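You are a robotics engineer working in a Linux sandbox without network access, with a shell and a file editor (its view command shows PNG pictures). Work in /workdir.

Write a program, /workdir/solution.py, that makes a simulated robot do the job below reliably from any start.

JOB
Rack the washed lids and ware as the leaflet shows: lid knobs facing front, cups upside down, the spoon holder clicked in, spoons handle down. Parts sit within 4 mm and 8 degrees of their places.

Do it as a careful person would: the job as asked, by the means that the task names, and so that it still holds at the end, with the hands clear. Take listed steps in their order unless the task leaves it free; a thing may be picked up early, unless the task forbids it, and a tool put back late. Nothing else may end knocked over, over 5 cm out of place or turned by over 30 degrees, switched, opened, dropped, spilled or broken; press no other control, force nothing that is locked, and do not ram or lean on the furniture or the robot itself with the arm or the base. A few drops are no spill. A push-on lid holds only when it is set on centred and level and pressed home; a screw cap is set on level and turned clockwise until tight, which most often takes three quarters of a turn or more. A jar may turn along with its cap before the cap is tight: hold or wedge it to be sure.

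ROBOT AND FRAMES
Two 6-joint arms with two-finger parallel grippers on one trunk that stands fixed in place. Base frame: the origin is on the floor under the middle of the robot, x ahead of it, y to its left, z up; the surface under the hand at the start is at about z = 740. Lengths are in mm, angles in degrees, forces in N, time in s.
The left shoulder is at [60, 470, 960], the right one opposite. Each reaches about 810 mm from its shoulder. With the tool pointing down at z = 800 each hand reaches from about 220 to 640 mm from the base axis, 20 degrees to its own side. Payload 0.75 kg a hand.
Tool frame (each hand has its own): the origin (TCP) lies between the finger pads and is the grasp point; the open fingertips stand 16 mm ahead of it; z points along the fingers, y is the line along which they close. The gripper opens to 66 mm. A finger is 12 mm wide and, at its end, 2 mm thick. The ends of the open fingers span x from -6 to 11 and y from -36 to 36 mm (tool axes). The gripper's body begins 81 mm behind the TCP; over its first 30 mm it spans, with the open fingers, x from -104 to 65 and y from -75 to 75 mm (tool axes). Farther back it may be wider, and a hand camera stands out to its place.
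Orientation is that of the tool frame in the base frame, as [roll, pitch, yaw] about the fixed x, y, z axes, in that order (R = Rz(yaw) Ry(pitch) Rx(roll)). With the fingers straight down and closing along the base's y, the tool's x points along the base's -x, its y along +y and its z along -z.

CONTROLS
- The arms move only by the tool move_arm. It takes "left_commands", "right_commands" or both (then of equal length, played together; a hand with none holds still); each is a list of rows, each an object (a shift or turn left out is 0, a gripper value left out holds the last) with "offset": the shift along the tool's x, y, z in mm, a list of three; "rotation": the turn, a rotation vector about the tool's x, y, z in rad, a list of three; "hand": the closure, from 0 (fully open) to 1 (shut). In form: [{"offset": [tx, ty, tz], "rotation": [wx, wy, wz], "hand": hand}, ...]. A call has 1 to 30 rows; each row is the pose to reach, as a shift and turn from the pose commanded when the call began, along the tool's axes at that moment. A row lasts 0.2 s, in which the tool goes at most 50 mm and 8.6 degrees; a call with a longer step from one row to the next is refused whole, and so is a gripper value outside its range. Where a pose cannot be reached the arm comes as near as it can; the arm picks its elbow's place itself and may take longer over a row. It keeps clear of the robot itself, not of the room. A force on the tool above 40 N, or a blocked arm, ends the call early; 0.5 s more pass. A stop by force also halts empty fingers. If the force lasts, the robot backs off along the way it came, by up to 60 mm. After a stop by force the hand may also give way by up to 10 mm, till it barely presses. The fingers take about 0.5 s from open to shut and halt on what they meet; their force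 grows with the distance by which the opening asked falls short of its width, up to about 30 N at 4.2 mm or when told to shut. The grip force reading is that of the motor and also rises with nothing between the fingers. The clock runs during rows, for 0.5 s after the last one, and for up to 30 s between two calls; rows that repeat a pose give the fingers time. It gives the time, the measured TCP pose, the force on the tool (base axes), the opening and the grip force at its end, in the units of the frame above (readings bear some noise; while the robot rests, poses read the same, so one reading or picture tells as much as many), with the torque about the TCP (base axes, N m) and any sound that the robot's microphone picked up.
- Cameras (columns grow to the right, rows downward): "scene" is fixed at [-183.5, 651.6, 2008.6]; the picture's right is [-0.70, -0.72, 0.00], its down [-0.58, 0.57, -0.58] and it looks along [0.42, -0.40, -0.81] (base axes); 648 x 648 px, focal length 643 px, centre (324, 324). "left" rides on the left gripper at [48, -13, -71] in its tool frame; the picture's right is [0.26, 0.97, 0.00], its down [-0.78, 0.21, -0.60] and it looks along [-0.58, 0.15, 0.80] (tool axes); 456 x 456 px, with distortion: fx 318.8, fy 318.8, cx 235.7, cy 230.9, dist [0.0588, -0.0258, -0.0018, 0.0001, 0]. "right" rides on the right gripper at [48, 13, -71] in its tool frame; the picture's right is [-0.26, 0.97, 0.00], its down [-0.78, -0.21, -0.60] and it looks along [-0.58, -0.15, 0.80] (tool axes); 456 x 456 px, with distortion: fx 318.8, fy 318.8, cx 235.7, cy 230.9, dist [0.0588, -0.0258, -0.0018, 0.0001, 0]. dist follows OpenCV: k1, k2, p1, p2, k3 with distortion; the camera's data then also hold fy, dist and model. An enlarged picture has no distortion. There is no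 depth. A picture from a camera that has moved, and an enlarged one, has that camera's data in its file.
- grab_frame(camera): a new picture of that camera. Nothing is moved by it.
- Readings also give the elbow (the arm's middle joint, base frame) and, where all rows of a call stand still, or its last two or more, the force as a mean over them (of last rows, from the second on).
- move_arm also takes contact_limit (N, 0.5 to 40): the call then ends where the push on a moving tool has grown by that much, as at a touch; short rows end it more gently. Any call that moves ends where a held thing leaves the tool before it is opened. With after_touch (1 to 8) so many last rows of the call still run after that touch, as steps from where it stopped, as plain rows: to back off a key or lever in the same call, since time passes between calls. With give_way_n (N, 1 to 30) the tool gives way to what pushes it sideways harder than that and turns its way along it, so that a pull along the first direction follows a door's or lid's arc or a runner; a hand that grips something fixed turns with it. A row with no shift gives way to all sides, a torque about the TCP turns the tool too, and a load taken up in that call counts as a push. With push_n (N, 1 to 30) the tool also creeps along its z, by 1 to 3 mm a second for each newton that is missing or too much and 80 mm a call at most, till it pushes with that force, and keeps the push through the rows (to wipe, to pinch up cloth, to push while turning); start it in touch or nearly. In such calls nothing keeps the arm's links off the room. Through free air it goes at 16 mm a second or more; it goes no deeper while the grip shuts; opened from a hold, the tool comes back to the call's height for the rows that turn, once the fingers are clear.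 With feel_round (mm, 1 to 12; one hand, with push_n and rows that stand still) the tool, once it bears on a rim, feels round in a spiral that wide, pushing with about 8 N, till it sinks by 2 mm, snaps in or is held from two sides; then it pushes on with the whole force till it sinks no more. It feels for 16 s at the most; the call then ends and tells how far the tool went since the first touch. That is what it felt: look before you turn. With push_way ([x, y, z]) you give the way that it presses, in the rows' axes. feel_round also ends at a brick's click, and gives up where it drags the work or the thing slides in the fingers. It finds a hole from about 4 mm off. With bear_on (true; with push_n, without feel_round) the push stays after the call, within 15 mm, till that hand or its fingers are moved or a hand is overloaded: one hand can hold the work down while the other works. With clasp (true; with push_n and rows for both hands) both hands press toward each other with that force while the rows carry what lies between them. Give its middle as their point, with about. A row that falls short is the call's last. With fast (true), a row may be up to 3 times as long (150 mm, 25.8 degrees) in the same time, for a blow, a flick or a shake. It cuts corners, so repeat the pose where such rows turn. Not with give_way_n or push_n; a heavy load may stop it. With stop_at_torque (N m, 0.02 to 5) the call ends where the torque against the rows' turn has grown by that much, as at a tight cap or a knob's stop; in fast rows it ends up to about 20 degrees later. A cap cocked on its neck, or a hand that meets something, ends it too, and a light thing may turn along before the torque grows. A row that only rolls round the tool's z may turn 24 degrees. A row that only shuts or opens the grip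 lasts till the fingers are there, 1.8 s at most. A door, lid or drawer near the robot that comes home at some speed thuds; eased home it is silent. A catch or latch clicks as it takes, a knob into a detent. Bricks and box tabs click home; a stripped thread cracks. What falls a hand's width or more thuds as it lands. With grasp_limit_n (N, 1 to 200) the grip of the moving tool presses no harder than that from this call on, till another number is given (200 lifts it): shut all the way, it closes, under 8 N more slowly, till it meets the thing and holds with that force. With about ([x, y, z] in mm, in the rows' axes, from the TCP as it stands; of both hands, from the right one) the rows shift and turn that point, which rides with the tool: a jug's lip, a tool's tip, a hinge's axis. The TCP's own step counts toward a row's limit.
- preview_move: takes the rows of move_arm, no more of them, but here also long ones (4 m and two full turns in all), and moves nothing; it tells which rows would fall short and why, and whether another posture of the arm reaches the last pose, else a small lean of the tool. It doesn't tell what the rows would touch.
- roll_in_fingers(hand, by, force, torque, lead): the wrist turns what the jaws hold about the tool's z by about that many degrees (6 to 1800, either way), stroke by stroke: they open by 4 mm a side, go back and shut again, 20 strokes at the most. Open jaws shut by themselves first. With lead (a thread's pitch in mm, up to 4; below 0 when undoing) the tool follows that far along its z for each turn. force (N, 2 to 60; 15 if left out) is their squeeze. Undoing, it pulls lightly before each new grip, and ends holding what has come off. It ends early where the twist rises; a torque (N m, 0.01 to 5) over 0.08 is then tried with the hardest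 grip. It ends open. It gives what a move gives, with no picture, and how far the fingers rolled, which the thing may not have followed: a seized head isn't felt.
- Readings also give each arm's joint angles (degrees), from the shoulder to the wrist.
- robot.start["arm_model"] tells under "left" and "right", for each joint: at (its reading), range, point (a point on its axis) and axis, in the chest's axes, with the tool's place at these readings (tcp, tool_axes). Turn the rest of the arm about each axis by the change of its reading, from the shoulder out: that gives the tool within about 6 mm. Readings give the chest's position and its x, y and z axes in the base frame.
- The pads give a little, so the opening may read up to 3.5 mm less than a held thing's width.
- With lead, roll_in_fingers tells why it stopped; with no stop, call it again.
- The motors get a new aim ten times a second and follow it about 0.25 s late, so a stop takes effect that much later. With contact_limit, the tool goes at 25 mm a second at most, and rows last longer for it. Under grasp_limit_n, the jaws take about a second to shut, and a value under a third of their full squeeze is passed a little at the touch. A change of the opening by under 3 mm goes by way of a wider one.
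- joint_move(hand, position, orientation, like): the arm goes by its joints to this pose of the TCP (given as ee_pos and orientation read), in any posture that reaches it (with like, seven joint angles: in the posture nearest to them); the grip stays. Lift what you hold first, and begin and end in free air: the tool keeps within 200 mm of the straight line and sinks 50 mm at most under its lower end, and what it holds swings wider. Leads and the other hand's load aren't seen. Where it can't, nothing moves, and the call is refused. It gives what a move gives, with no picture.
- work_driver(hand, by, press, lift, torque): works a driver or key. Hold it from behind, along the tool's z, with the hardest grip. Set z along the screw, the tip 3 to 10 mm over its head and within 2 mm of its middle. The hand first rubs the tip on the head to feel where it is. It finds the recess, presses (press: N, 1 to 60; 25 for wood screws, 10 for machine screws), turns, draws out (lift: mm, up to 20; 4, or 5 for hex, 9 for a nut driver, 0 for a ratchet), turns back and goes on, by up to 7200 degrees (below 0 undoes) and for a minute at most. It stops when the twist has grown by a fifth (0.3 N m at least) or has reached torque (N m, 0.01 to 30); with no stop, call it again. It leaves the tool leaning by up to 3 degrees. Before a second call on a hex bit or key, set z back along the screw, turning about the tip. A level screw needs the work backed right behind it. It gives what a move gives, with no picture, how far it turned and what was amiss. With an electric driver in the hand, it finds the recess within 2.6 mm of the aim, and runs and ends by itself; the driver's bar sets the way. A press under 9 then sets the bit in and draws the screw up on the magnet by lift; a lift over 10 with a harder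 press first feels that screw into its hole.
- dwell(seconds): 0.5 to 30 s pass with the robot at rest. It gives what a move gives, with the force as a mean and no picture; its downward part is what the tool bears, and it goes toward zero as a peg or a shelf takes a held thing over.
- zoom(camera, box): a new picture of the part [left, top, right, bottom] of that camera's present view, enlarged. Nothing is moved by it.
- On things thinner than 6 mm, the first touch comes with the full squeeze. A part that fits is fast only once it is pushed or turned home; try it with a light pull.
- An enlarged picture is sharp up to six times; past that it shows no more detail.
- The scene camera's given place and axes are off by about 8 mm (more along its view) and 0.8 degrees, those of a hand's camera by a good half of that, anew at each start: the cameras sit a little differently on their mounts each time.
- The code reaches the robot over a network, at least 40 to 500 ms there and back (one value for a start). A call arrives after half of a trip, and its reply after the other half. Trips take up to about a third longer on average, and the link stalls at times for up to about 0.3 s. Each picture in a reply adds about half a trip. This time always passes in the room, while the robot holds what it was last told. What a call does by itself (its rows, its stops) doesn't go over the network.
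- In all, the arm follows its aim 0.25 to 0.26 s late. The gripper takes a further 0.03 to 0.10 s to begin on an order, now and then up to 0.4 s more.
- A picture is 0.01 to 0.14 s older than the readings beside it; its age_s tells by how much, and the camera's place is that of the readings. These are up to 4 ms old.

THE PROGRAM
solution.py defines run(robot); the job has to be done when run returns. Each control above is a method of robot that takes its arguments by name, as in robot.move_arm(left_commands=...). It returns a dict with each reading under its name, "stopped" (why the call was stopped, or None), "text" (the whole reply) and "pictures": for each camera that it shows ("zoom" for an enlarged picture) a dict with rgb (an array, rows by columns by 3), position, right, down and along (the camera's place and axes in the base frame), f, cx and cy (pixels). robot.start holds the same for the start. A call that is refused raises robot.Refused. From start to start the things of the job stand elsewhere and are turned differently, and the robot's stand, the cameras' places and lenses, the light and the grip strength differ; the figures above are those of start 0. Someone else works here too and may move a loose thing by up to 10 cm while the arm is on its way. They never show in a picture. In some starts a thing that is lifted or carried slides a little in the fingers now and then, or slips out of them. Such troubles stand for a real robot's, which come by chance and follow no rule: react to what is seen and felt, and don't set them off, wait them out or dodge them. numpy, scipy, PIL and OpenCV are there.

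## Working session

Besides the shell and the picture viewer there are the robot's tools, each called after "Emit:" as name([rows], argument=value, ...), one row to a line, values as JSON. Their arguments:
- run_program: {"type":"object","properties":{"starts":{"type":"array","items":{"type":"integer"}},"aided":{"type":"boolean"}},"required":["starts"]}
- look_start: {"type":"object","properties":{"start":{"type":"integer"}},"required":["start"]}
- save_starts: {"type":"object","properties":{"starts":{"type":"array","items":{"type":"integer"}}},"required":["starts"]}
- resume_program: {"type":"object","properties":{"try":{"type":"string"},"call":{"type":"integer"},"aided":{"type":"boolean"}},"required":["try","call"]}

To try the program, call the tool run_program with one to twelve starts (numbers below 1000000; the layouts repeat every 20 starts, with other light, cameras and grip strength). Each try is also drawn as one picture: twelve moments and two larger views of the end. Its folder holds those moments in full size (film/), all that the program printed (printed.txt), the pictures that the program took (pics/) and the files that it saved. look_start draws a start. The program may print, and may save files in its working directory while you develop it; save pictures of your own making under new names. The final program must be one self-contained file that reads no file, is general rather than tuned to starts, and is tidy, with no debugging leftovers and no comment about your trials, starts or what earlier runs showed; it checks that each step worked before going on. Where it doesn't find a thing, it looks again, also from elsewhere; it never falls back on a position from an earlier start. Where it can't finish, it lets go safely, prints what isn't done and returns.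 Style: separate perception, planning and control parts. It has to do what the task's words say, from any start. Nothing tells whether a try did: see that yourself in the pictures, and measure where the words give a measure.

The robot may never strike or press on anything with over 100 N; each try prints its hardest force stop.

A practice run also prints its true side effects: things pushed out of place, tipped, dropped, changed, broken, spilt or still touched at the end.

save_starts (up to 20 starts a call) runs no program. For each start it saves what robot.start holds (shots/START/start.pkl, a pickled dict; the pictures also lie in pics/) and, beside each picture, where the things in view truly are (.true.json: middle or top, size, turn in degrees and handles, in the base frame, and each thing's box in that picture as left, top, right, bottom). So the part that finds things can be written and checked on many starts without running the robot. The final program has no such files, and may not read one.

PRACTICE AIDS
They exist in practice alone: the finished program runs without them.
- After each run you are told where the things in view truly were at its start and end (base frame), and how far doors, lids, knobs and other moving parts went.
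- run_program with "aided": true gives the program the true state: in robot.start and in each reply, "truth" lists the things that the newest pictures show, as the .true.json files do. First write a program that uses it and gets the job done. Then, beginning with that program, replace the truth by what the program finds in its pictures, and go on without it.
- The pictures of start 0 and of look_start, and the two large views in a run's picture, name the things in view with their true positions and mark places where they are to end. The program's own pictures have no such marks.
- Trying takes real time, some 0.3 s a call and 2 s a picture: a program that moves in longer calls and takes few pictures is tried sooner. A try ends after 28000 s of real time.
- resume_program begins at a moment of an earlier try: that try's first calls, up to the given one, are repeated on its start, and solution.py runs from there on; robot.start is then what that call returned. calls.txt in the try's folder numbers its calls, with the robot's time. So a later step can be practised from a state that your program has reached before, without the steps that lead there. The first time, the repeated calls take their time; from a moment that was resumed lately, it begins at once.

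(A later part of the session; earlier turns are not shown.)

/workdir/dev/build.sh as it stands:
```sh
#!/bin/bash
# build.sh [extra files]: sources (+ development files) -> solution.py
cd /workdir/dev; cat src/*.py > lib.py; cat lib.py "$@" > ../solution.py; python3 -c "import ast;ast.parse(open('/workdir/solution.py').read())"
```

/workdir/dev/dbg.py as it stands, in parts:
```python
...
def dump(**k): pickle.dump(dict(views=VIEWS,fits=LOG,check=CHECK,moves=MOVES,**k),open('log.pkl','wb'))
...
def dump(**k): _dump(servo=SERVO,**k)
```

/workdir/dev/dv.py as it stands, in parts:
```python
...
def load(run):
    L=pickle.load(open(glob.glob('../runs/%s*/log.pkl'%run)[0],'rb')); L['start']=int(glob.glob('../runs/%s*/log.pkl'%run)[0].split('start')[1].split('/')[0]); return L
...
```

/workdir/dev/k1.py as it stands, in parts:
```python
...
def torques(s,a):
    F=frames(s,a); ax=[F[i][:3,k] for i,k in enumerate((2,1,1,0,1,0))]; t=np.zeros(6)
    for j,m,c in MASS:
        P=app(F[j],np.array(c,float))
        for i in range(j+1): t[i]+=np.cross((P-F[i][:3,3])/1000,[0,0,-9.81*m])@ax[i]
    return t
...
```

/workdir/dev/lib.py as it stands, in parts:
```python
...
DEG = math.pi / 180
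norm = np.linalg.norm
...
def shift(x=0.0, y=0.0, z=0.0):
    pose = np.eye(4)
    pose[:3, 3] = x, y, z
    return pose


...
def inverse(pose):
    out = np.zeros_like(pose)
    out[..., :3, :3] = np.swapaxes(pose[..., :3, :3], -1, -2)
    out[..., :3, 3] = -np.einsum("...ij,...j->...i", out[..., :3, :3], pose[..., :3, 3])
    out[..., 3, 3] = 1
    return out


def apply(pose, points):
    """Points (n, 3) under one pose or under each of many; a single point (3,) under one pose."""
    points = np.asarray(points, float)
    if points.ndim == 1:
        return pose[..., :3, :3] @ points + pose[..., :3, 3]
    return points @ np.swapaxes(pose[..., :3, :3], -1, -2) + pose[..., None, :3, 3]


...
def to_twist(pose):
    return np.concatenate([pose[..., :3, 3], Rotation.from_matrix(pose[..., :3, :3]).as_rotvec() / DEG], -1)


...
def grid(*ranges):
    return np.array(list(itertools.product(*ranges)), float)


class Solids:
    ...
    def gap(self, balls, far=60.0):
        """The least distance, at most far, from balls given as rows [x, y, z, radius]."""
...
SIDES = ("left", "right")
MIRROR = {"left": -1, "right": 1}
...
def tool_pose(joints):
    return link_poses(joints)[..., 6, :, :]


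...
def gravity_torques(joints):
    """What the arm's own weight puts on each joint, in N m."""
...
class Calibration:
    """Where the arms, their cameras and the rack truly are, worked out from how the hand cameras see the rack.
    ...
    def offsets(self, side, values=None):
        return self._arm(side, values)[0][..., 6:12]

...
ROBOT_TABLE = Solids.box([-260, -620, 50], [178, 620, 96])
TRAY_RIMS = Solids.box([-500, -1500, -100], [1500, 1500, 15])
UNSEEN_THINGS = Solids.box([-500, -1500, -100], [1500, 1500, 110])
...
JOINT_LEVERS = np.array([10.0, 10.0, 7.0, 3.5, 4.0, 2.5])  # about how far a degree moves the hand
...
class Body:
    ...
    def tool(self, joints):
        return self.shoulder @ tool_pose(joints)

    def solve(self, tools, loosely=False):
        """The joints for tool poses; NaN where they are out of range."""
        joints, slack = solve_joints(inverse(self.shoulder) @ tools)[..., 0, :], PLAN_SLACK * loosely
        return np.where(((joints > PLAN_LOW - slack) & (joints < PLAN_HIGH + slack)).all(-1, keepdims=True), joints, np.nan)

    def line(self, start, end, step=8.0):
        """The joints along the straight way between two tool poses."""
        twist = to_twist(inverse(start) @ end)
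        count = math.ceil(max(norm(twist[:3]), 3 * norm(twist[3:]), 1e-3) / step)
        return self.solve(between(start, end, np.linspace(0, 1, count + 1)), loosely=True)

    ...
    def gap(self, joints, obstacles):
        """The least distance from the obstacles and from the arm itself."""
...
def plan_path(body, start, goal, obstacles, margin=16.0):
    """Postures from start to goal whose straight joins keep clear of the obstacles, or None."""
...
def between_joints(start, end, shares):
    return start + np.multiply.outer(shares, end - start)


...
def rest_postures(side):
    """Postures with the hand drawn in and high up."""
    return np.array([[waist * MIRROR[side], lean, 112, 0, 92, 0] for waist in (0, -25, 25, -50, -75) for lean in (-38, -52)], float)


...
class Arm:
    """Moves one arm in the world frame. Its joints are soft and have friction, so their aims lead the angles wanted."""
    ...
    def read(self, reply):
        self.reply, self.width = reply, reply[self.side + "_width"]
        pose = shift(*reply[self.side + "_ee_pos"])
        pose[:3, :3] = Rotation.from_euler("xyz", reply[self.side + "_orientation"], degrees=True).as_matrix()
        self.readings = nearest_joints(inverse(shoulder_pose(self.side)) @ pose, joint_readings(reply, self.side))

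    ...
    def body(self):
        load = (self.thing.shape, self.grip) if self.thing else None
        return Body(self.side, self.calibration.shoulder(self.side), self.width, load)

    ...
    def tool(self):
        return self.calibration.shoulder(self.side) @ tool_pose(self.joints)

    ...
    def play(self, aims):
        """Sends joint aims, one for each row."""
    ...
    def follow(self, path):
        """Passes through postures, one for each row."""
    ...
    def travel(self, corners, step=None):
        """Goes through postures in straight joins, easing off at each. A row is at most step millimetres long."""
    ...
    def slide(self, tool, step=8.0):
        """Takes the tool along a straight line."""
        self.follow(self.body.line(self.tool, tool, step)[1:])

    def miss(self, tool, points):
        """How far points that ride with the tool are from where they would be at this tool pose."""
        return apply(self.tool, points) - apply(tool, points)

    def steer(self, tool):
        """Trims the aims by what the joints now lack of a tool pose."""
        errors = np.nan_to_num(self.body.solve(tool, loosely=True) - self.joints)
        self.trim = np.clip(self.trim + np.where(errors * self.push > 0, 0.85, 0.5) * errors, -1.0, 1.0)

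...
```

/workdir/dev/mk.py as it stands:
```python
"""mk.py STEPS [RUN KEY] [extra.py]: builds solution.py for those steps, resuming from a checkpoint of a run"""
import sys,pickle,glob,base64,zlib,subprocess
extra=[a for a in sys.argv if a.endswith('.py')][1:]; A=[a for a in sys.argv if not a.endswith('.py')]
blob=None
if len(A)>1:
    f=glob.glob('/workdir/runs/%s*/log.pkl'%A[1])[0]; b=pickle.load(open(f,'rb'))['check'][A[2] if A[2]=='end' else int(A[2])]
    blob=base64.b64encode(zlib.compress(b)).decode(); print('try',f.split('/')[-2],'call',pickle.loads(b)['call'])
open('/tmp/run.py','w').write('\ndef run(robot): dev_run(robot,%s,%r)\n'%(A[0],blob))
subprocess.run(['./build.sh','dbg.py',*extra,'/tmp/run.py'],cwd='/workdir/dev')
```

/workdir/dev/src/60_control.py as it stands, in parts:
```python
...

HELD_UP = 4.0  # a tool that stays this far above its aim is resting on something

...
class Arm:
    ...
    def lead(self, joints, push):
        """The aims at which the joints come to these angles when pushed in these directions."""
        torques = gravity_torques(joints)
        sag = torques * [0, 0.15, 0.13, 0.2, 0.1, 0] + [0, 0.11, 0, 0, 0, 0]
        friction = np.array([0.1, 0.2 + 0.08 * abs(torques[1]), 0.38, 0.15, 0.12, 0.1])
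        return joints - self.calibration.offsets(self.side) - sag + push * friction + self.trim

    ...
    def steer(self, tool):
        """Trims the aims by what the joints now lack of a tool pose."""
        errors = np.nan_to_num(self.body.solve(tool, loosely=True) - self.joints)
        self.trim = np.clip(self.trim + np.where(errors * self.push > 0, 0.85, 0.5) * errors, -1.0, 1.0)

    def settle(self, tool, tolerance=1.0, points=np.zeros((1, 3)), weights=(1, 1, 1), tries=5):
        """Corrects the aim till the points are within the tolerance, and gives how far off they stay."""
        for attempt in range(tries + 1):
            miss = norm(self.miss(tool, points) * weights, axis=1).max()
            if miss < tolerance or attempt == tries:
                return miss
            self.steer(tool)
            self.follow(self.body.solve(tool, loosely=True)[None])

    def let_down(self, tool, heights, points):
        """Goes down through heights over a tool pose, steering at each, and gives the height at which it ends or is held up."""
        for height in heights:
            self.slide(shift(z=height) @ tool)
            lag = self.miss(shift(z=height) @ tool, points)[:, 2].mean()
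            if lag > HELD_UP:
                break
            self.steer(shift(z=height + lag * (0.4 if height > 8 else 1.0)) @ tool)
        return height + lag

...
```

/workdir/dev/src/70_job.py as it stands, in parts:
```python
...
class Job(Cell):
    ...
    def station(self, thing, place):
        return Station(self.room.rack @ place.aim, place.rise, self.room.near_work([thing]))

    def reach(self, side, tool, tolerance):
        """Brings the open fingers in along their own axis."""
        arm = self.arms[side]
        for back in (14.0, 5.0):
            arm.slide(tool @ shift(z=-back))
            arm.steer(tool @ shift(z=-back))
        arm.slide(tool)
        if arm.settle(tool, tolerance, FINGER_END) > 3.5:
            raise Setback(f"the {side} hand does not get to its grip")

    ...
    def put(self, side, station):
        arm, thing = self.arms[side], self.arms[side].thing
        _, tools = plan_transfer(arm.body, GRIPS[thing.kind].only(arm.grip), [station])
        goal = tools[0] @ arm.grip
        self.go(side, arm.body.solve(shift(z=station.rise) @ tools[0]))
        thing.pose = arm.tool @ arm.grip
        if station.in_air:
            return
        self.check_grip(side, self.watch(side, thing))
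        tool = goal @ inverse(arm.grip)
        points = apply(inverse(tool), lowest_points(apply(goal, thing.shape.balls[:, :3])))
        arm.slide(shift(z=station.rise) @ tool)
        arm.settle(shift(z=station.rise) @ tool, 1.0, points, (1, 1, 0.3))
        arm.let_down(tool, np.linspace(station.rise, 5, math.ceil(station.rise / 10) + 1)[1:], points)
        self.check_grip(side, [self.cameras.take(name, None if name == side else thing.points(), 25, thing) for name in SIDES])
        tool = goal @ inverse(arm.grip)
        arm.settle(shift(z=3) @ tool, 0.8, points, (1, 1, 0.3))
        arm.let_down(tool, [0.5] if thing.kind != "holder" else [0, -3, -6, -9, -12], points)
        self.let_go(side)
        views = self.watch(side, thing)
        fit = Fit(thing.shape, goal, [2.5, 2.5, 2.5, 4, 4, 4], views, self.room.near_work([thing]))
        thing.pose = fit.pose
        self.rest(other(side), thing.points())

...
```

View /tmp/a.png

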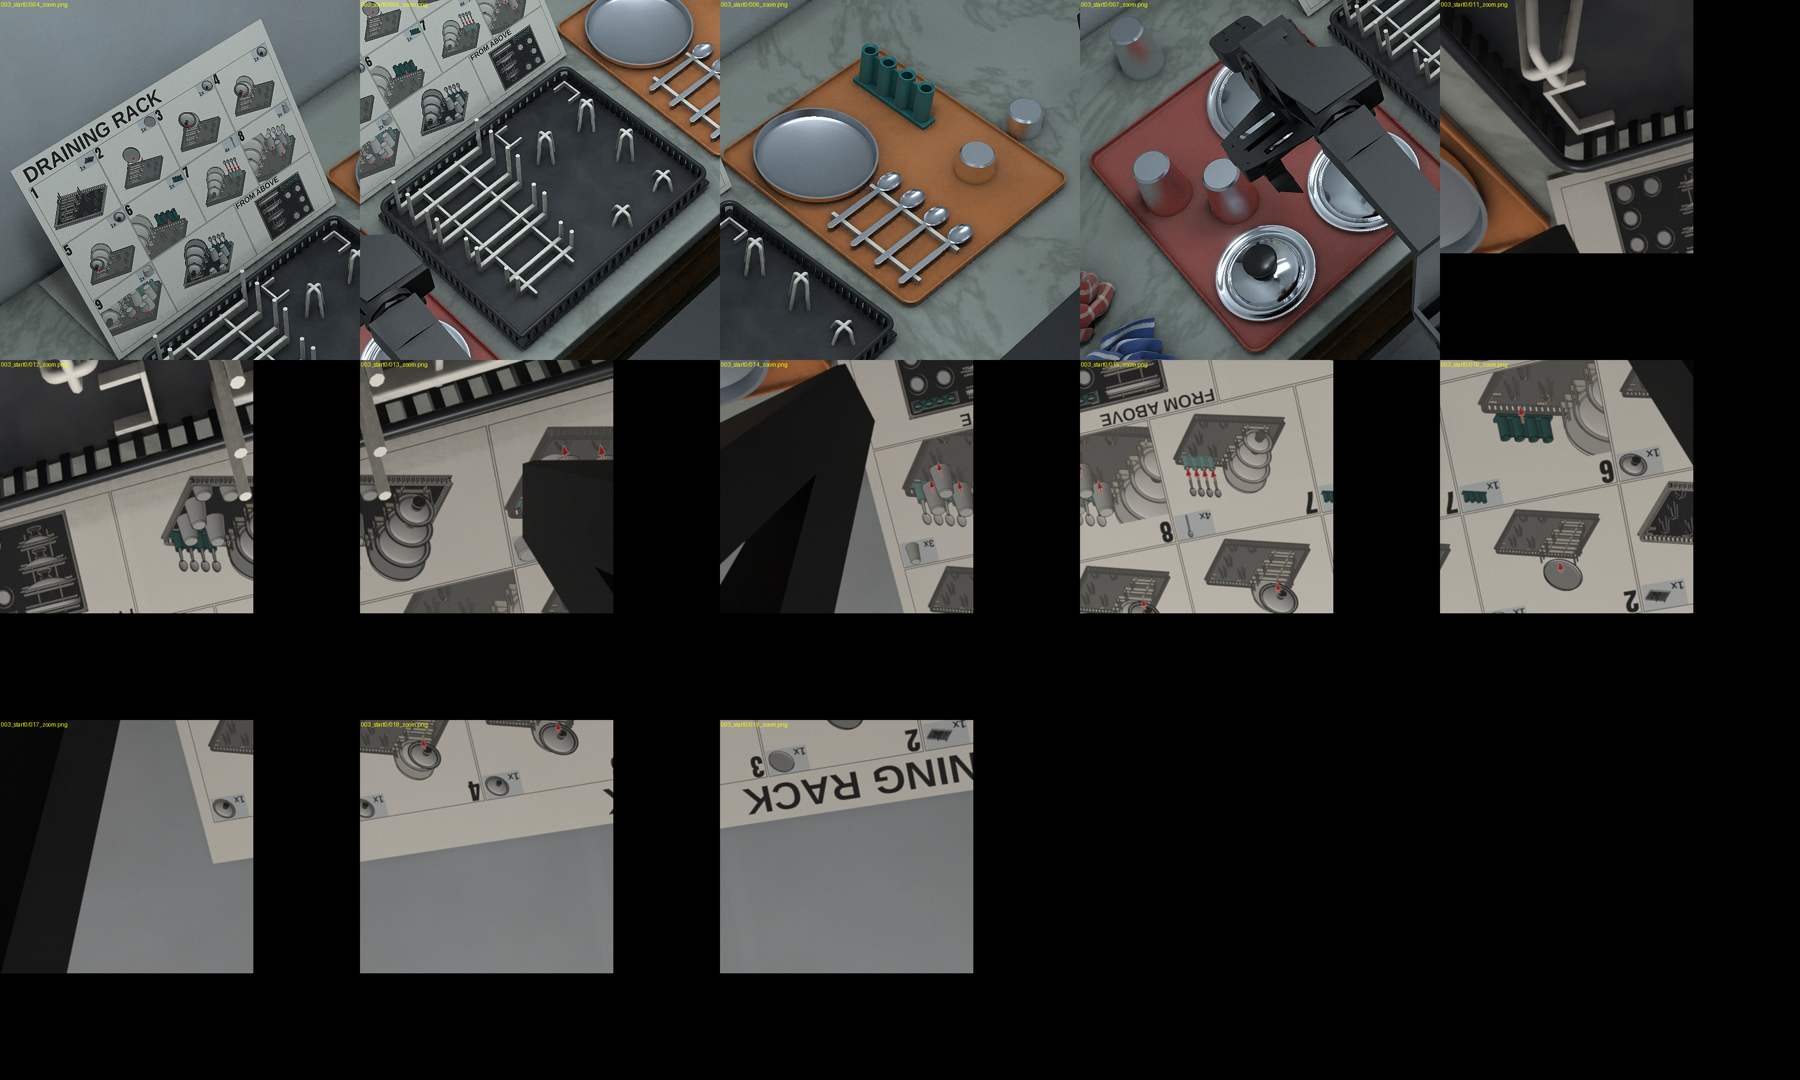

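```bash
cd /workdir/dev; cat > p7.py <<'E'
import pickle
def run(robot):
    cal=Calibration(); arm=Arm(robot,'right',cal); out=[]
    def goto(q):
        arm.travel([arm.joints,np.array(q,float)])
    def raw(aims,tag):
        aims=np.array(aims); j0=arm.readings.copy(); a0=arm.aim.copy(); arm.play(aims); out.append((tag,a0,aims,j0,arm.readings.copy(),arm.reply['time']))
    q0=[20,15,60,-20,50,-10]
    way=np.array([1,1,-1,1,1,1.])
    for step,rows in ((0.02,1),(0.1,1),(0.3,1),(0.8,1),(0.3,3),(0.3,-3)):
        goto(q0)
        raw([arm.aim+way*1.5],'lead')
        for k in range(28):
            if rows>0: raw([arm.aim+way*step*(i+1)/rows for i in range(rows)],(step,rows))
            else: raw([arm.aim+way*step]*-rows,(step,rows))
    pickle.dump(out,open('log.pkl','wb'))
E
./build.sh p7.py
```

```text
(no output)
```

Emit:
run_program(starts=[3])

```text
start 3: the program ran to its end; ended at 174 s after 181 calls; force stops 0; side effects: none; picture: runs/014_start3/film.png
truly, at the start (base frame, mm): draining rack middle [520.0, -50.0, 786.0], turned -90.0 degrees; side plate middle [636.0, -369.0, 752.0], turned -90.0 degrees; large pot lid middle [638.0, 267.0, 771.0], turned -90.0 degrees; medium pot lid middle [450.0, 257.0, 770.0], turned -90.0 degrees; small pot lid middle [440.0, 425.0, 769.0], turned -90.0 degrees; tea tumbler middle [685.0, 405.0, 786.0], turned -90.0 degrees; tea tumbler middle [573.0, 531.0, 782.0], turned 102.0 degrees; tea tumbler middle [545.0, 395.0, 786.0], turned -90.0 degrees; chutney bowl middle [423.0, -568.0, 761.0], turned -176.0 degrees; chutney bowl middle [672.0, -652.0, 757.0], turned -111.0 degrees; dessert spoon middle [400.0, -356.0, 754.0], turned -90.0 degrees; dessert spoon middle [443.0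, -356.0, 754.0], turned -90.0 degrees; dessert spoon middle [486.0, -356.0, 754.0], turned -90.0 degrees; dessert spoon middle [529.0, -356.0, 754.0], turned -90.0 degrees; spoon holder middle [640.0, -535.0, 777.0], turned 0.0 degrees; red tray middle [550.0, 335.0, 745.0], turned -90.0 degrees
truly, at the end (base frame, mm): draining rack middle [520.0, -50.0, 786.0], turned -90.0 degrees; side plate middle [636.0, -369.0, 752.0], turned -90.0 degrees; large pot lid middle [638.0, 267.0, 771.0], turned -90.0 degrees; medium pot lid middle [450.0, 257.0, 770.0], turned -90.0 degrees; small pot lid middle [440.0, 425.0, 769.0], turned -90.0 degrees; tea tumbler middle [685.0, 405.0, 786.0], turned -90.0 degrees; tea tumbler middle [573.0, 531.0, 782.0], turned 102.0 degrees; tea tumbler middle [545.0, 395.0, 786.0], turned -90.0 degrees; chutney bowl middle [423.0, -568.0, 761.0], turned -176.0 degrees; chutney bowl middle [672.0, -652.0, 757.0], turned -111.0 degrees; dessert spoon middle [400.0, -356.0, 754.0], turned -90.0 degrees; dessert spoon middle [443.0, -356.0, 754.0], turned -90.0 degrees; dessert spoon middle [486.0, -356.0, 754.0], turned -90.0 degrees; red tray middle [550.0, 335.0, 745.0], turned -90.0 degrees; leaflet middle [795.0, -50.0, 873.0], turned -90.0 degrees
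```

```bash
cd /workdir/dev; cat > x1.py <<'E'
from dv import *
O=pickle.load(open('../runs/014_start3/log.pkl','rb'))
cal=Calibration()
way=np.array([1,1,-1,1,1,1.])
tags=[]
for o in O:
    if o[0] not in tags and o[0]!='lead': tags.append(o[0])
for t in tags:
    R=[o for o in O if o[0]==t]; E=[];C=[]
    for _,a0,aims,j0,j1,tm in R:
        tq=gravity_torques(j1); sag=tq*[0,.15,.13,.2,.1,0]+[0,.11,0,0,0,0]
        E.append((j1-aims[-1]-sag)*way)
    E=np.array(E); D=np.array([(o[4]-o[3])*way for o in R])
    print(t,'mean',E.mean(0),'sd',E.std(0),'ac1',np.array([np.corrcoef(E[:-1,k],E[1:,k])[0,1] for k in range(6)]),'dt %.2f'%np.diff([o[5] for o in R]).mean())
    if t in((0.02,1),(0.3,1)): print(E[:14].T)
E
python3 x1.py
```

```text
(0.02, 1) mean [-0.05 -0.77 -0.27 -0.28 -0.04  0.05] sd [0.04 0.04 0.1  0.22 0.1  0.21] ac1 [0.71 0.6  0.74 0.66 0.53 0.75] dt 0.78
[[ 0.04  0.04  0.01 -0.03 -0.02 -0.05 -0.07 -0.08 -0.06 -0.08 -0.09 -0.1  -0.11 -0.13]
 [-0.78 -0.79 -0.79 -0.78 -0.75 -0.75 -0.77 -0.76 -0.79 -0.81 -0.8  -0.74 -0.76 -0.78]
 [-0.19 -0.21 -0.2  -0.2  -0.22 -0.2  -0.22 -0.2  -0.24 -0.26 -0.24 -0.11 -0.14 -0.19]
 [-0.37 -0.47 -0.48 -0.1  -0.12 -0.13 -0.15 -0.18 -0.19 -0.21 -0.11 -0.13 -0.17 -0.19]
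 [ 0.09  0.06  0.05 -0.05  0.06  0.05  0.03  0.03 -0.03 -0.05 -0.12  0.01 -0.02 -0.06]
 [-0.31 -0.1  -0.13 -0.07 -0.   -0.03 -0.05 -0.07  0.05  0.03 -0.01 -0.1  -0.1  -0.11]]
(0.1, 1) mean [-0.02 -0.89 -0.64 -0.33 -0.25  0.14] sd [0.09 0.13 0.19 0.22 0.18 0.24] ac1 [0.58 0.64 0.41 0.43 0.27 0.38] dt 0.79
(0.3, 1) mean [ 0.   -1.05 -0.85 -0.29 -0.3   0.14] sd [0.13 0.18 0.3  0.28 0.27 0.22] ac1 [ 0.06  0.57  0.55 -0.07  0.53 -0.49] dt 0.79
[[ 0.06 -0.07  0.24  0.09  0.17  0.17 -0.07  0.04 -0.15  0.07 -0.02 -0.25 -0.23 -0.03]
 [-0.93 -0.89 -0.7  -0.82 -0.79 -0.9  -1.17 -1.14 -1.03 -1.07 -0.82 -1.07 -1.38 -1.33]
 [-0.61 -0.66 -0.3  -0.46 -0.35 -0.56 -0.91 -1.08 -0.88 -1.16 -0.5  -0.71 -1.24 -1.39]
 [-0.68 -0.08 -0.55 -0.47 -0.6  -0.59  0.04 -0.56  0.1  -0.39 -0.25  0.22  0.05 -0.28]
 [-0.05 -0.25  0.03 -0.05  0.07 -0.09 -0.32 -0.51 -0.4  -0.54  0.04 -0.3  -0.82 -0.84]
 [ 0.29  0.07  0.44  0.06  0.48  0.13 -0.05  0.4  -0.07  0.29  0.09 -0.07 -0.22  0.28]]
(0.8, 1) mean [ 0.06 -1.34 -1.41 -0.26 -0.65  0.03] sd [0.1  0.29 0.42 0.17 0.29 0.18] ac1 [0.28 0.66 0.61 0.09 0.37 0.11] dt 0.79
(0.3, 3) mean [ 0.04 -1.04 -0.83 -0.3  -0.19  0.12] sd [0.07 0.09 0.14 0.18 0.16 0.19] ac1 [ 0.18 -0.29 -0.    0.06 -0.08 -0.32] dt 1.20
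(0.3, -3) mean [ 0.02 -1.09 -0.91 -0.23 -0.24  0.14] sd [0.12 0.13 0.25 0.25 0.22 0.23] ac1 [-0.24  0.15  0.27 -0.03  0.29 -0.2 ] dt 1.18
```

```bash
cd /workdir/dev; cat > p7.py <<'E'
import pickle
def run(robot):
    cal=Calibration(); out=[]; rnd=np.random.default_rng(1)
    for side in SIDES:
        arm=Arm(robot,side,cal); m=MIRROR[side]
        for k in range(14):
            while True:
                q=np.array([m*rnd.uniform(-25,5),rnd.uniform(-10,60),rnd.uniform(25,100),rnd.uniform(-90,90),rnd.uniform(20,100),rnd.uniform(-90,90)])
                T=arm.body.tool(q); 
                if 240<T[2,3]<420 and 300<T[0,3]<680 and arm.body.gap(q,TRAY_RIMS+ROBOT_TABLE)>39 and plan_path(arm.body,arm.joints,q,UNSEEN_THINGS+ROBOT_TABLE): break
            arm.travel(plan_path(arm.body,arm.joints,q,UNSEEN_THINGS+ROBOT_TABLE))
            for i in range(5):
                d=rnd.choice([-1,1],6)*rnd.uniform(1,2,6); j0=arm.readings.copy()
                g=q+d*(1 if i%2 else .5) if i else q+d
                arm.follow(between_joints(arm.joints,g,np.array([.4,.75,1])))
                out.append((side,arm.aim.copy(),j0,arm.readings.copy(),arm.push.copy()))
        arm.travel([arm.joints,rest_postures(side)[2]])
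    pickle.dump(out,open('log.pkl','wb'))
E
./build.sh p7.py
```

```text
(no output)
```

Emit:
run_program(starts=[3,47])

```text
start 3: the program ran to its end; ended at 304 s after 173 calls; force stops 0; side effects: none; picture: runs/015_start3/film.png
truly, at the start (base frame, mm): draining rack middle [520.0, -50.0, 786.0], turned -90.0 degrees; side plate middle [636.0, -369.0, 752.0], turned -90.0 degrees; large pot lid middle [638.0, 267.0, 771.0], turned -90.0 degrees; medium pot lid middle [450.0, 257.0, 770.0], turned -90.0 degrees; small pot lid middle [440.0, 425.0, 769.0], turned -90.0 degrees; tea tumbler middle [685.0, 405.0, 786.0], turned -90.0 degrees; tea tumbler middle [573.0, 531.0, 782.0], turned 102.0 degrees; tea tumbler middle [545.0, 395.0, 786.0], turned -90.0 degrees; chutney bowl middle [423.0, -568.0, 761.0], turned -176.0 degrees; chutney bowl middle [672.0, -652.0, 757.0], turned -111.0 degrees; dessert spoon middle [400.0, -356.0, 754.0], turned -90.0 degrees; dessert spoon middle [443.0, -356.0, 754.0], turned -90.0 degrees; dessert spoon middle [486.0, -356.0, 754.0], turned -90.0 degrees; dessert spoon middle [529.0, -356.0, 754.0], turned -90.0 degrees; spoon holder middle [640.0, -535.0, 777.0], turned 0.0 degrees; red tray middle [550.0, 335.0, 745.0], turned -90.0 degrees
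truly, at the end (base frame, mm): draining rack middle [520.0, -50.0, 786.0], turned -90.0 degrees; side plate middle [636.0, -369.0, 752.0], turned -90.0 degrees; large pot lid middle [638.0, 267.0, 771.0], turned -90.0 degrees; medium pot lid middle [450.0, 257.0, 770.0], turned -90.0 degrees; small pot lid middle [440.0, 425.0, 769.0], turned -90.0 degrees; tea tumbler middle [685.0, 405.0, 786.0], turned -90.0 degrees; tea tumbler middle [573.0, 531.0, 782.0], turned 102.0 degrees; tea tumbler middle [545.0, 395.0, 786.0], turned -90.0 degrees; chutney bowl middle [423.0, -568.0, 761.0], turned -176.0 degrees; chutney bowl middle [672.0, -652.0, 757.0], turned -111.0 degrees; dessert spoon middle [400.0, -356.0, 754.0], turned -90.0 degrees; dessert spoon middle [443.0, -356.0, 754.0], turned -90.0 degrees; dessert spoon middle [486.0, -356.0, 754.0], turned -90.0 degrees; dessert spoon middle [529.0, -356.0, 754.0], turned -90.0 degrees; spoon holder middle [640.0, -535.0, 777.0], turned 0.0 degrees; blue glass cloth middle [431.0, 628.0, 760.0], its own corners [[472.0, 566.0, 753.0], [400.0, 603.0, 741.0], [393.0, 669.0, 741.0], [487.0, 640.0, 757.0]], 21% lying open

start 47: the program ran to its end; ended at 300 s after 173 calls; force stops 0; side effects: none; picture: runs/015_start47/film.png
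truly, at the start (base frame, mm): draining rack middle [528.0, 20.0, 786.0], turned -89.0 degrees; side plate middle [636.0, -319.0, 752.0], turned -90.0 degrees; large pot lid middle [637.0, 336.0, 771.0], turned -93.0 degrees; medium pot lid middle [449.0, 337.0, 770.0], turned -93.0 degrees; small pot lid middle [449.0, 505.0, 769.0], turned -93.0 degrees; tea tumbler middle [704.0, 516.0, 786.0], turned -10.0 degrees; tea tumbler middle [625.0, 520.0, 786.0], turned -93.0 degrees; tea tumbler middle [552.0, 469.0, 786.0], turned -93.0 degrees; chutney bowl middle [534.0, -617.0, 757.0], turned -70.0 degrees; chutney bowl middle [404.0, -608.0, 757.0], turned -102.0 degrees; dessert spoon middle [400.0, -306.0, 754.0], turned -90.0 degrees; dessert spoon middle [443.0, -306.0, 754.0], turned -90.0 degrees; dessert spoon middle [486.0, -306.0, 754.0], turned -90.0 degrees; dessert spoon middle [529.0, -306.0, 754.0], turned -90.0 degrees; spoon holder middle [630.0, -466.0, 777.0], turned 170.0 degrees; orange tray middle [550.0, -385.0, 747.0], turned -90.0 degrees
truly, at the end (base frame, mm): draining rack middle [528.0, 20.0, 786.0], turned -89.0 degrees; side plate middle [636.0, -319.0, 752.0], turned -90.0 degrees; large pot lid middle [637.0, 336.0, 771.0], turned -93.0 degrees; medium pot lid middle [449.0, 337.0, 770.0], turned -93.0 degrees; small pot lid middle [449.0, 505.0, 769.0], turned -93.0 degrees; tea tumbler middle [704.0, 516.0, 786.0], turned -10.0 degrees; tea tumbler middle [625.0, 520.0, 786.0], turned -93.0 degrees; tea tumbler middle [552.0, 469.0, 786.0], turned -93.0 degrees; chutney bowl middle [534.0, -617.0, 757.0], turned -70.0 degrees; chutney bowl middle [404.0, -608.0, 757.0], turned -102.0 degrees; dessert spoon middle [443.0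, -306.0, 754.0], turned -90.0 degrees; dessert spoon middle [486.0, -306.0, 754.0], turned -90.0 degrees; dessert spoon middle [529.0, -306.0, 754.0], turned -90.0 degrees; spoon holder middle [630.0, -466.0, 777.0], turned 170.0 degrees; blue glass cloth middle [431.0, 677.0, 760.0], its own corners [[472.0, 615.0, 753.0], [401.0, 653.0, 741.0], [393.0, 718.0, 741.0], [487.0, 690.0, 757.0]], 21% lying open
```

```bash
cd /workdir/dev; cat > x1.py <<'E'
from dv import *
for run in ('015_start3','015_start47'):
  O=pickle.load(open('../runs/%s/log.pkl'%run,'rb'))
  for side in SIDES:
    R=[o for o in O if o[0]==side]
    E=np.array([o[3]-o[1] for o in R]); T=np.array([gravity_torques(o[3]) for o in R]); S=np.array([np.sign(o[3]-o[2]) for o in R]); ok=np.array([abs(o[3]-o[2])>.5 for o in R])
    print(run,side); res=np.zeros_like(E)
    for k in range(6):
        A=np.c_[np.ones(len(R)),T[:,k],-S[:,k],-S[:,k]*abs(T[:,k])]
        m=ok[:,k]; c=np.linalg.solve(A[m].T@A[m]+1e-3*np.eye(4),A[m].T@E[m,k]); res[:,k]=E[:,k]-A@c
        print('  j',k,c.round(3),'sd %.2f'%res[m,k].std(),'tau %.2f..%.2f'%(T[:,k].min(),T[:,k].max()))
    m=ok.all(1); D=np.array([to_twist(inverse(tool_pose(o[3]-r))@tool_pose(o[3])) for o,r in zip(R,res)])[m]; print('  cart sd',D.std(0))
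E
python3 x1.py
```

```text
015_start3 left
  j 0 [-0.01  0.    0.13  0.  ] sd 0.09 tau 0.00..0.00
  j 1 [0.26 0.11 0.2  0.09] sd 0.13 tau 5.13..8.77
  j 2 [-1.39  0.51 -0.47  0.22] sd 0.24 tau 3.28..4.15
  j 3 [0.02 0.55 0.16 0.12] sd 0.16 tau -0.80..0.61
  j 4 [ 0.1  -0.09  0.13  0.08] sd 0.20 tau -0.17..0.72
  j 5 [ 0.05  3.85  0.13 -0.3 ] sd 0.25 tau -0.07..0.05
  cart sd [0.92 0.64 0.67 0.13 0.11 0.15]
015_start3 right
  j 0 [0.03 0.   0.14 0.  ] sd 0.12 tau 0.00..0.00
  j 1 [0.15 0.13 0.28 0.07] sd 0.15 tau 4.59..8.25
  j 2 [ 1.13 -0.14  0.32 -0.01] sd 0.25 tau 3.56..4.22
  j 3 [-0.09  0.46  0.06  0.17] sd 0.24 tau -0.74..0.74
  j 4 [ 0.11  0.1   0.25 -0.1 ] sd 0.22 tau -0.25..0.79
  j 5 [ 0.05  1.65  0.18 -1.99] sd 0.28 tau -0.07..0.08
  cart sd [0.77 0.96 0.79 0.18 0.15 0.16]
015_start47 left
  j 0 [0.01 0.   0.09 0.  ] sd 0.09 tau 0.00..0.00
  j 1 [0.11 0.14 0.38 0.06] sd 0.14 tau 5.13..8.76
  j 2 [-0.01  0.14 -0.18  0.12] sd 0.28 tau 3.28..4.15
  j 3 [ 0.02  0.52  0.19 -0.01] sd 0.17 tau -0.80..0.61
  j 4 [0.01 0.24 0.1  0.14] sd 0.20 tau -0.17..0.72
  j 5 [-0.01  2.67  0.14 -0.34] sd 0.20 tau -0.07..0.05
  cart sd [0.94 0.95 0.69 0.16 0.12 0.18]
015_start47 right
  j 0 [0.05 0.   0.12 0.  ] sd 0.09 tau 0.00..0.00
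  j 1 [0.21 0.13 0.36 0.06] sd 0.12 tau 4.61..8.24
  j 2 [-0.92  0.39 -1.46  0.49] sd 0.20 tau 3.55..4.22
  j 3 [-0.09  0.44  0.12  0.13] sd 0.22 tau -0.74..0.74
  j 4 [ 0.08  0.11  0.23 -0.14] sd 0.22 tau -0.25..0.79
  j 5 [ 0.09 -0.33  0.06 -0.18] sd 0.27 tau -0.07..0.08
  cart sd [0.76 0.88 0.55 0.17 0.13 0.2 ]
```

```bash
cd /workdir/dev; cat > p7.py <<'E'
import pickle
def run(robot):
    cal=Calibration(); arm=Arm(robot,'right',cal); out=[]
    arm.travel([arm.joints,np.array([20,15,60,-20,50,-10.])])
    for tag,off,rot,rows in [('t.03',.03,0,1),('t.15',.15,0,1),('t.5',.5,0,1),('t1',1,0,1),('t2',2,0,1),('t4',4,0,1),('t10',10,0,1),('t2x8',2,0,8),('r.1',0,.1,1),('r.5',0,.5,1),('r2',0,2,1)]:
        for k in range(26):
            s=1 if k%2 else -1
            arm.read(robot.move_arm(right_commands=[dict(offset=[0,0,s*off*(i+1)/rows],rotation=[s*rot*DEG*(i+1)/rows,0,0]) for i in range(rows)]))
            out.append((tag,s,arm.readings.copy()))
    pickle.dump(out,open('log.pkl','wb'))
E
./build.sh p7.py
```

```text
(no output)
```

Emit:
run_program(starts=[3])

```text
start 3: the program ran to its end; ended at 264 s after 288 calls; force stops 0; side effects: none; picture: runs/016_start3/film.png
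truly, at the start (base frame, mm): draining rack middle [520.0, -50.0, 786.0], turned -90.0 degrees; side plate middle [636.0, -369.0, 752.0], turned -90.0 degrees; large pot lid middle [638.0, 267.0, 771.0], turned -90.0 degrees; medium pot lid middle [450.0, 257.0, 770.0], turned -90.0 degrees; small pot lid middle [440.0, 425.0, 769.0], turned -90.0 degrees; tea tumbler middle [685.0, 405.0, 786.0], turned -90.0 degrees; tea tumbler middle [573.0, 531.0, 782.0], turned 102.0 degrees; tea tumbler middle [545.0, 395.0, 786.0], turned -90.0 degrees; chutney bowl middle [423.0, -568.0, 761.0], turned -176.0 degrees; chutney bowl middle [672.0, -652.0, 757.0], turned -111.0 degrees; dessert spoon middle [400.0, -356.0, 754.0], turned -90.0 degrees; dessert spoon middle [443.0, -356.0, 754.0], turned -90.0 degrees; dessert spoon middle [486.0, -356.0, 754.0], turned -90.0 degrees; dessert spoon middle [529.0, -356.0, 754.0], turned -90.0 degrees; spoon holder middle [640.0, -535.0, 777.0], turned 0.0 degrees; red tray middle [550.0, 335.0, 745.0], turned -90.0 degrees
truly, at the end (base frame, mm): draining rack middle [520.0, -50.0, 786.0], turned -90.0 degrees; side plate middle [636.0, -369.0, 752.0], turned -90.0 degrees; large pot lid middle [638.0, 267.0, 771.0], turned -90.0 degrees; medium pot lid middle [450.0, 257.0, 770.0], turned -90.0 degrees; small pot lid middle [440.0, 425.0, 769.0], turned -90.0 degrees; tea tumbler middle [685.0, 405.0, 786.0], turned -90.0 degrees; tea tumbler middle [573.0, 531.0, 782.0], turned 102.0 degrees; tea tumbler middle [545.0, 395.0, 786.0], turned -90.0 degrees; chutney bowl middle [423.0, -568.0, 761.0], turned -176.0 degrees; chutney bowl middle [672.0, -652.0, 757.0], turned -111.0 degrees; dessert spoon middle [400.0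, -356.0, 754.0], turned -90.0 degrees; dessert spoon middle [443.0, -356.0, 754.0], turned -90.0 degrees; dessert spoon middle [486.0, -356.0, 754.0], turned -90.0 degrees; red tray middle [550.0, 335.0, 745.0], turned -90.0 degrees
```

```bash
cd /workdir/dev; cat > x1.py <<'E'
from dv import *
O=pickle.load(open('../runs/016_start3/log.pkl','rb'))
for t in dict.fromkeys(o[0] for o in O):
    Q=np.array([o[2] for o in O if o[0]==t]); print('%5s'%t,'rms d2',np.sqrt(((Q[2:]-Q[:-2])**2).mean(0)),'sd',(Q[::2].std(0)+Q[1::2].std(0))/2,'swing',Q[1::2].mean(0)-Q[::2].mean(0))
    if t in('t.15','t.5','t2'): print('   ',Q[:,5]-Q[:,5].mean()); print('   ',Q[:,0]-Q[:,0].mean())
E
python3 x1.py
```

```text
 t.03 rms d2 [0.01 0.02 0.04 0.06 0.05 0.07] sd [0.03 0.05 0.05 0.04 0.06 0.06] swing [-0.    0.01 -0.01 -0.01 -0.    0.  ]
 t.15 rms d2 [0.01 0.01 0.02 0.04 0.02 0.05] sd [0.01 0.03 0.02 0.05 0.02 0.06] swing [-0.   -0.    0.01 -0.01 -0.01  0.01]
    [-0.02 -0.02 -0.01 -0.02 -0.02 -0.03 -0.03 -0.03 -0.03 -0.02 -0.03 -0.03 -0.03 -0.02 -0.03 -0.04 -0.04 -0.03 -0.03 -0.04 -0.04  0.13  0.13  0.13  0.11  0.12]
    [ 0.02  0.02  0.02  0.02  0.02  0.01  0.    0.    0.    0.   -0.   -0.   -0.   -0.   -0.01 -0.02 -0.02 -0.02 -0.02 -0.02 -0.02  0.01  0.01  0.01  0.01 -0.  ]
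  t.5 rms d2 [0.02 0.02 0.05 0.07 0.05 0.06] sd [0.02 0.02 0.07 0.06 0.06 0.08] swing [-0.   -0.    0.01  0.01 -0.01 -0.01]
    [ 0.12  0.11  0.04  0.05  0.04  0.04  0.05  0.05  0.06  0.05  0.05 -0.12  0.03  0.03  0.04  0.04  0.05  0.05 -0.1  -0.04 -0.1  -0.13 -0.12 -0.12 -0.1  -0.1 ]
    [ 0.02  0.01  0.02  0.02  0.02  0.02  0.02  0.02  0.02  0.01  0.01 -0.03  0.01  0.01  0.01  0.01  0.01  0.01 -0.04 -0.03 -0.01 -0.03 -0.03 -0.03 -0.03 -0.03]
   t1 rms d2 [0.01 0.01 0.03 0.01 0.02 0.01] sd [0.01 0.01 0.02 0.01 0.01 0.01] swing [-0.    0.   -0.01  0.    0.01 -0.  ]
   t2 rms d2 [0.03 0.04 0.07 0.1  0.06 0.07] sd [0.02 0.03 0.08 0.07 0.06 0.05] swing [ 0.    0.02 -0.05  0.    0.03 -0.02]
    [ 0.1  -0.04 -0.03 -0.   -0.01  0.01 -0.01 -0.02 -0.01 -0.02 -0.01 -0.03 -0.03 -0.04 -0.02 -0.04 -0.04  0.09  0.09  0.07  0.01 -0.01 -0.01  0.05  0.07 -0.12]
    [ 0.02 -0.01 -0.02 -0.   -0.02 -0.   -0.02 -0.02 -0.01 -0.01 -0.01 -0.01 -0.01 -0.01 -0.01 -0.01 -0.01  0.03  0.03  0.03 -0.02 -0.02 -0.02  0.05  0.05  0.01]
   t4 rms d2 [0.02 0.04 0.11 0.08 0.08 0.09] sd [0.02 0.03 0.11 0.06 0.07 0.07] swing [ 0.01  0.03 -0.09 -0.    0.05 -0.01]
  t10 rms d2 [0.05 0.1  0.2  0.11 0.1  0.1 ] sd [0.05 0.1  0.15 0.1  0.08 0.1 ] swing [-0.    0.1  -0.46  0.04  0.07 -0.06]
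 t2x8 rms d2 [0.02 0.03 0.08 0.06 0.08 0.09] sd [0.02 0.07 0.11 0.05 0.06 0.07] swing [ 0.    0.02 -0.05  0.    0.02  0.01]
  r.1 rms d2 [0.01 0.02 0.04 0.01 0.04 0.02] sd [0.01 0.02 0.04 0.01 0.06 0.03] swing [-0. -0.  0. -0. -0.  0.]
  r.5 rms d2 [0.03 0.02 0.05 0.13 0.05 0.12] sd [0.03 0.03 0.05 0.13 0.05 0.12] swing [-0.01  0.    0.   -0.04 -0.01  0.04]
   r2 rms d2 [0.09 0.04 0.31 0.32 0.35 0.33] sd [0.07 0.04 0.24 0.23 0.25 0.23] swing [ 0.47 -0.05  0.39 -2.91 -0.51  2.39]
```

```bash
cd /workdir/dev; cat > p7.py <<'E'
import pickle
SUBSETS=grid(*[[0,1]]*6)[1:]
def fr(j): return np.array([0.12,0.3+0.07*abs(gravity_torques(j)[1]),0.4,0.18,0.18,0.13])
def lead(self,joints,push):
    t=gravity_torques(joints); sag=t*[0,.13,.13,.5,.15,0]+[0,.2,0,0,0,0]
    return joints-self.calibration.offsets(self.side)-sag+push*fr(joints)+self.trim
Arm.lead=lead
def corr(arm,tool,P,rev):
    T=arm.body.tool(arm.joints+np.vstack([np.zeros(6),.01*np.eye(6)]))
    F=np.c_[apply(T,P[0])-apply(tool,P[0]),.5*to_twist(inverse(tool)@T)[:,3:]]
    J=(F[1:]-F[0]).T/.01; Js=J*SUBSETS[:,None]
    d=-np.linalg.solve(np.swapaxes(Js,1,2)@Js+np.diag((.12*JOINT_LEVERS)**2),(F[0]@Js)[...,None])[...,0]
    cost=((F[0]+d@J.T)**2).sum(1)+((.12*JOINT_LEVERS*d)**2).sum(1)+(d*arm.push<0)@(rev*np.array([.5,3,2,.3,.3,.2]))+.02*SUBSETS.sum(1)
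    return d[cost.argmin()]
def stratA(arm,tool,P,k):
    arm.steer(tool); arm.follow(arm.body.solve(tool,loosely=True)[None])
def mk(rev,gain,cross,back=0):
    def strat(arm,tool,P,k):
        d=corr(arm,tool,P,rev*.7**k); new=np.where(d!=0,np.sign(d),arm.push*(1-back))
        aim=arm.aim+gain*d+(new-arm.push)*fr(arm.joints)*cross; arm.push=new; arm.play(aim[None])
    return strat
def run(robot):
    cal=Calibration(); out=[]; rnd=np.random.default_rng(1); P=np.array([[0,0,40.]])
    arm=Arm(robot,'right',cal)
    S=dict(A=stratA,B=mk(1,.9,.85),C=mk(.2,.9,.85),D=mk(1,.9,.85,.3),E=mk(1,.65,.7))
    for k in range(22):
        while True:
            q=np.array([rnd.uniform(-25,5),rnd.uniform(10,55),rnd.uniform(25,100),rnd.uniform(-90,90),rnd.uniform(20,100),rnd.uniform(-90,90)])
            T=arm.body.tool(q)
            if 240<T[2,3]<420 and 300<T[0,3]<680 and arm.body.gap(q,TRAY_RIMS+ROBOT_TABLE)>39 and not np.isnan(arm.body.line(T,shift(z=-80)@T)).any() and plan_path(arm.body,arm.joints,q,UNSEEN_THINGS+ROBOT_TABLE): break
        arm.travel(plan_path(arm.body,arm.joints,q,UNSEEN_THINGS+ROBOT_TABLE))
        for name in rnd.permutation(list(S)):
            T=shift(z=-15)@T; arm.trim=np.zeros(6); arm.slide(T); E=[]
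            for i in range(7):
                E.append(np.r_[arm.miss(T,P)[0],norm(to_twist(inverse(T)@arm.tool)[3:])])
                if norm(E[-1][:3])<.7 or i==6: break
                S[name](arm,T,P,i)
            out.append((name,np.array(E)))
    pickle.dump(out,open('log.pkl','wb'))
E
./build.sh p7.py
cat > x1.py <<'E'
from dv import *
O=pickle.load(open(glob.glob('../runs/%s*/log.pkl'%sys.argv[1])[0],'rb'))
for t in sorted(set(o[0] for o in O)):
    R=[o[1] for o in O if o[0]==t]; E=np.array([np.r_[norm(r[:,:3],axis=1),np.full(9,norm(r[-1,:3]))][:7] for r in R])
    print(t,'rms',np.sqrt((E**2).mean(0)),'done',(E<.7).mean(0),'ang %.2f'%np.mean([r[-1,3] for r in R]))
E
```

```text
(no output)
```

Emit:
run_program(starts=[3])

```text
start 3: the program ran to its end; ended at 551 s after 559 calls; force stops 0; side effects: none; picture: runs/017_start3/film.png
truly, at the start (base frame, mm): draining rack middle [520.0, -50.0, 786.0], turned -90.0 degrees; side plate middle [636.0, -369.0, 752.0], turned -90.0 degrees; large pot lid middle [638.0, 267.0, 771.0], turned -90.0 degrees; medium pot lid middle [450.0, 257.0, 770.0], turned -90.0 degrees; small pot lid middle [440.0, 425.0, 769.0], turned -90.0 degrees; tea tumbler middle [685.0, 405.0, 786.0], turned -90.0 degrees; tea tumbler middle [573.0, 531.0, 782.0], turned 102.0 degrees; tea tumbler middle [545.0, 395.0, 786.0], turned -90.0 degrees; chutney bowl middle [423.0, -568.0, 761.0], turned -176.0 degrees; chutney bowl middle [672.0, -652.0, 757.0], turned -111.0 degrees; dessert spoon middle [400.0, -356.0, 754.0], turned -90.0 degrees; dessert spoon middle [443.0, -356.0, 754.0], turned -90.0 degrees; dessert spoon middle [486.0, -356.0, 754.0], turned -90.0 degrees; dessert spoon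 middle [529.0, -356.0, 754.0], turned -90.0 degrees; spoon holder middle [640.0, -535.0, 777.0], turned 0.0 degrees; red tray middle [550.0, 335.0, 745.0], turned -90.0 degrees
truly, at the end (base frame, mm): draining rack middle [520.0, -50.0, 786.0], turned -90.0 degrees; side plate middle [636.0, -369.0, 752.0], turned -90.0 degrees; large pot lid middle [638.0, 267.0, 771.0], turned -90.0 degrees; medium pot lid middle [450.0, 257.0, 770.0], turned -90.0 degrees; small pot lid middle [440.0, 425.0, 769.0], turned -90.0 degrees; tea tumbler middle [685.0, 405.0, 786.0], turned -90.0 degrees; tea tumbler middle [573.0, 531.0, 782.0], turned 102.0 degrees; tea tumbler middle [545.0, 395.0, 786.0], turned -90.0 degrees; chutney bowl middle [423.0, -568.0, 761.0], turned -176.0 degrees; chutney bowl middle [672.0, -652.0, 757.0], turned -111.0 degrees; dessert spoon middle [400.0, -356.0, 754.0], turned -90.0 degrees; dessert spoon middle [443.0, -356.0, 754.0], turned -90.0 degrees; dessert spoon middle [486.0, -356.0, 754.0], turned -90.0 degrees; dessert spoon middle [529.0, -356.0, 754.0], turned -90.0 degrees; spoon holder middle [640.0, -535.0, 777.0], turned 0.0 degrees; orange tray middle [550.0, -435.0, 747.0], turned -90.0 degrees
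```

```bash
cd /workdir/dev; python3 x1.py 017; cat ../runs/017*/printed.txt | tail
```

```text
A rms [1.37 1.37 1.33 1.16 1.13 0.9  1.2 ] done [0.23 0.32 0.5  0.64 0.64 0.73 0.73] ang 0.27
B rms [1.42 2.04 1.6  1.47 1.24 1.33 1.09] done [0.09 0.14 0.23 0.23 0.36 0.45 0.5 ] ang 0.91
C rms [1.74 2.38 1.7  1.37 1.53 1.55 1.21] done [0.18 0.18 0.23 0.36 0.45 0.55 0.64] ang 0.47
D rms [1.51 1.71 1.11 1.09 0.97 0.87 1.12] done [0.18 0.32 0.5  0.55 0.55 0.59 0.68] ang 0.64
E rms [1.99 1.9  1.55 1.52 1.54 1.3  0.98] done [0.14 0.23 0.27 0.32 0.32 0.36 0.45] ang 0.76
```

```bash
cd /workdir/dev; python3 - <<'E'
import re
p='src/60_control.py'; s=open(p).read()
s=s.replace('HELD_UP = 4.0  # a tool that stays this far above its aim is resting on something','HELD_UP = 7.0  # a tool that stays this far above its aim is resting on something')
s=s.replace('''        sag = torques * [0, 0.15, 0.13, 0.2, 0.1, 0] + [0, 0.11, 0, 0, 0, 0]
        friction = np.array([0.1, 0.2 + 0.08 * abs(torques[1]), 0.38, 0.15, 0.12, 0.1])''','''        sag = torques * [0, 0.13, 0.13, 0.5, 0.15, 0] + [0, 0.2, 0, 0, 0, 0]
        friction = np.array([0.12, 0.3 + 0.07 * abs(torques[1]), 0.4, 0.18, 0.16, 0.12])''')
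s=s.replace("np.where(errors * self.push > 0, 0.85, 0.5) * errors","np.where(errors * self.push > 0, 0.65, 0.35) * errors")
s=s.replace('''weights=(1, 1, 1), tries=5):
        """Corrects the aim till the points are within the tolerance, and gives how far off they stay."""
        for attempt in range(tries + 1):
            miss = norm(self.miss(tool, points) * weights, axis=1).max()
            if miss < tolerance or attempt == tries:
                return miss
            self.steer(tool)
            self.follow(self.body.solve(tool, loosely=True)[None])
''','''weights=(1, 1, 1), tries=12):
        """Goes to a tool pose and corrects the aim till the points are within the tolerance; gives how far off they stay."""
        for attempt in range(tries + 1):
            miss = norm(self.miss(tool, points) * weights, axis=1).max()
            if miss < tolerance * max(1, attempt / 6) or attempt == tries:
                return miss
            if attempt:
                self.steer(tool)
            self.slide(tool)
''')
s=s.replace("self.steer(shift(z=height + lag * (0.4 if height > 8 else 1.0)) @ tool)","self.steer(shift(z=height + lag * (0.2 if height > 4 else 1.0)) @ tool)")
open(p,'w').write(s)
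p='src/70_job.py'; s=open(p).read()
s=s.replace('''        arm.slide(tool)
        if arm.settle''','''        if arm.settle''')
s=s.replace('''        arm.slide(shift(z=station.rise) @ tool)
        arm.settle''','''        arm.settle''')
open(p,'w').write(s)
E
python3 mk.py "[0,1,2,3,4]" 011 0
```

```text
try 011_start3 call 78
```

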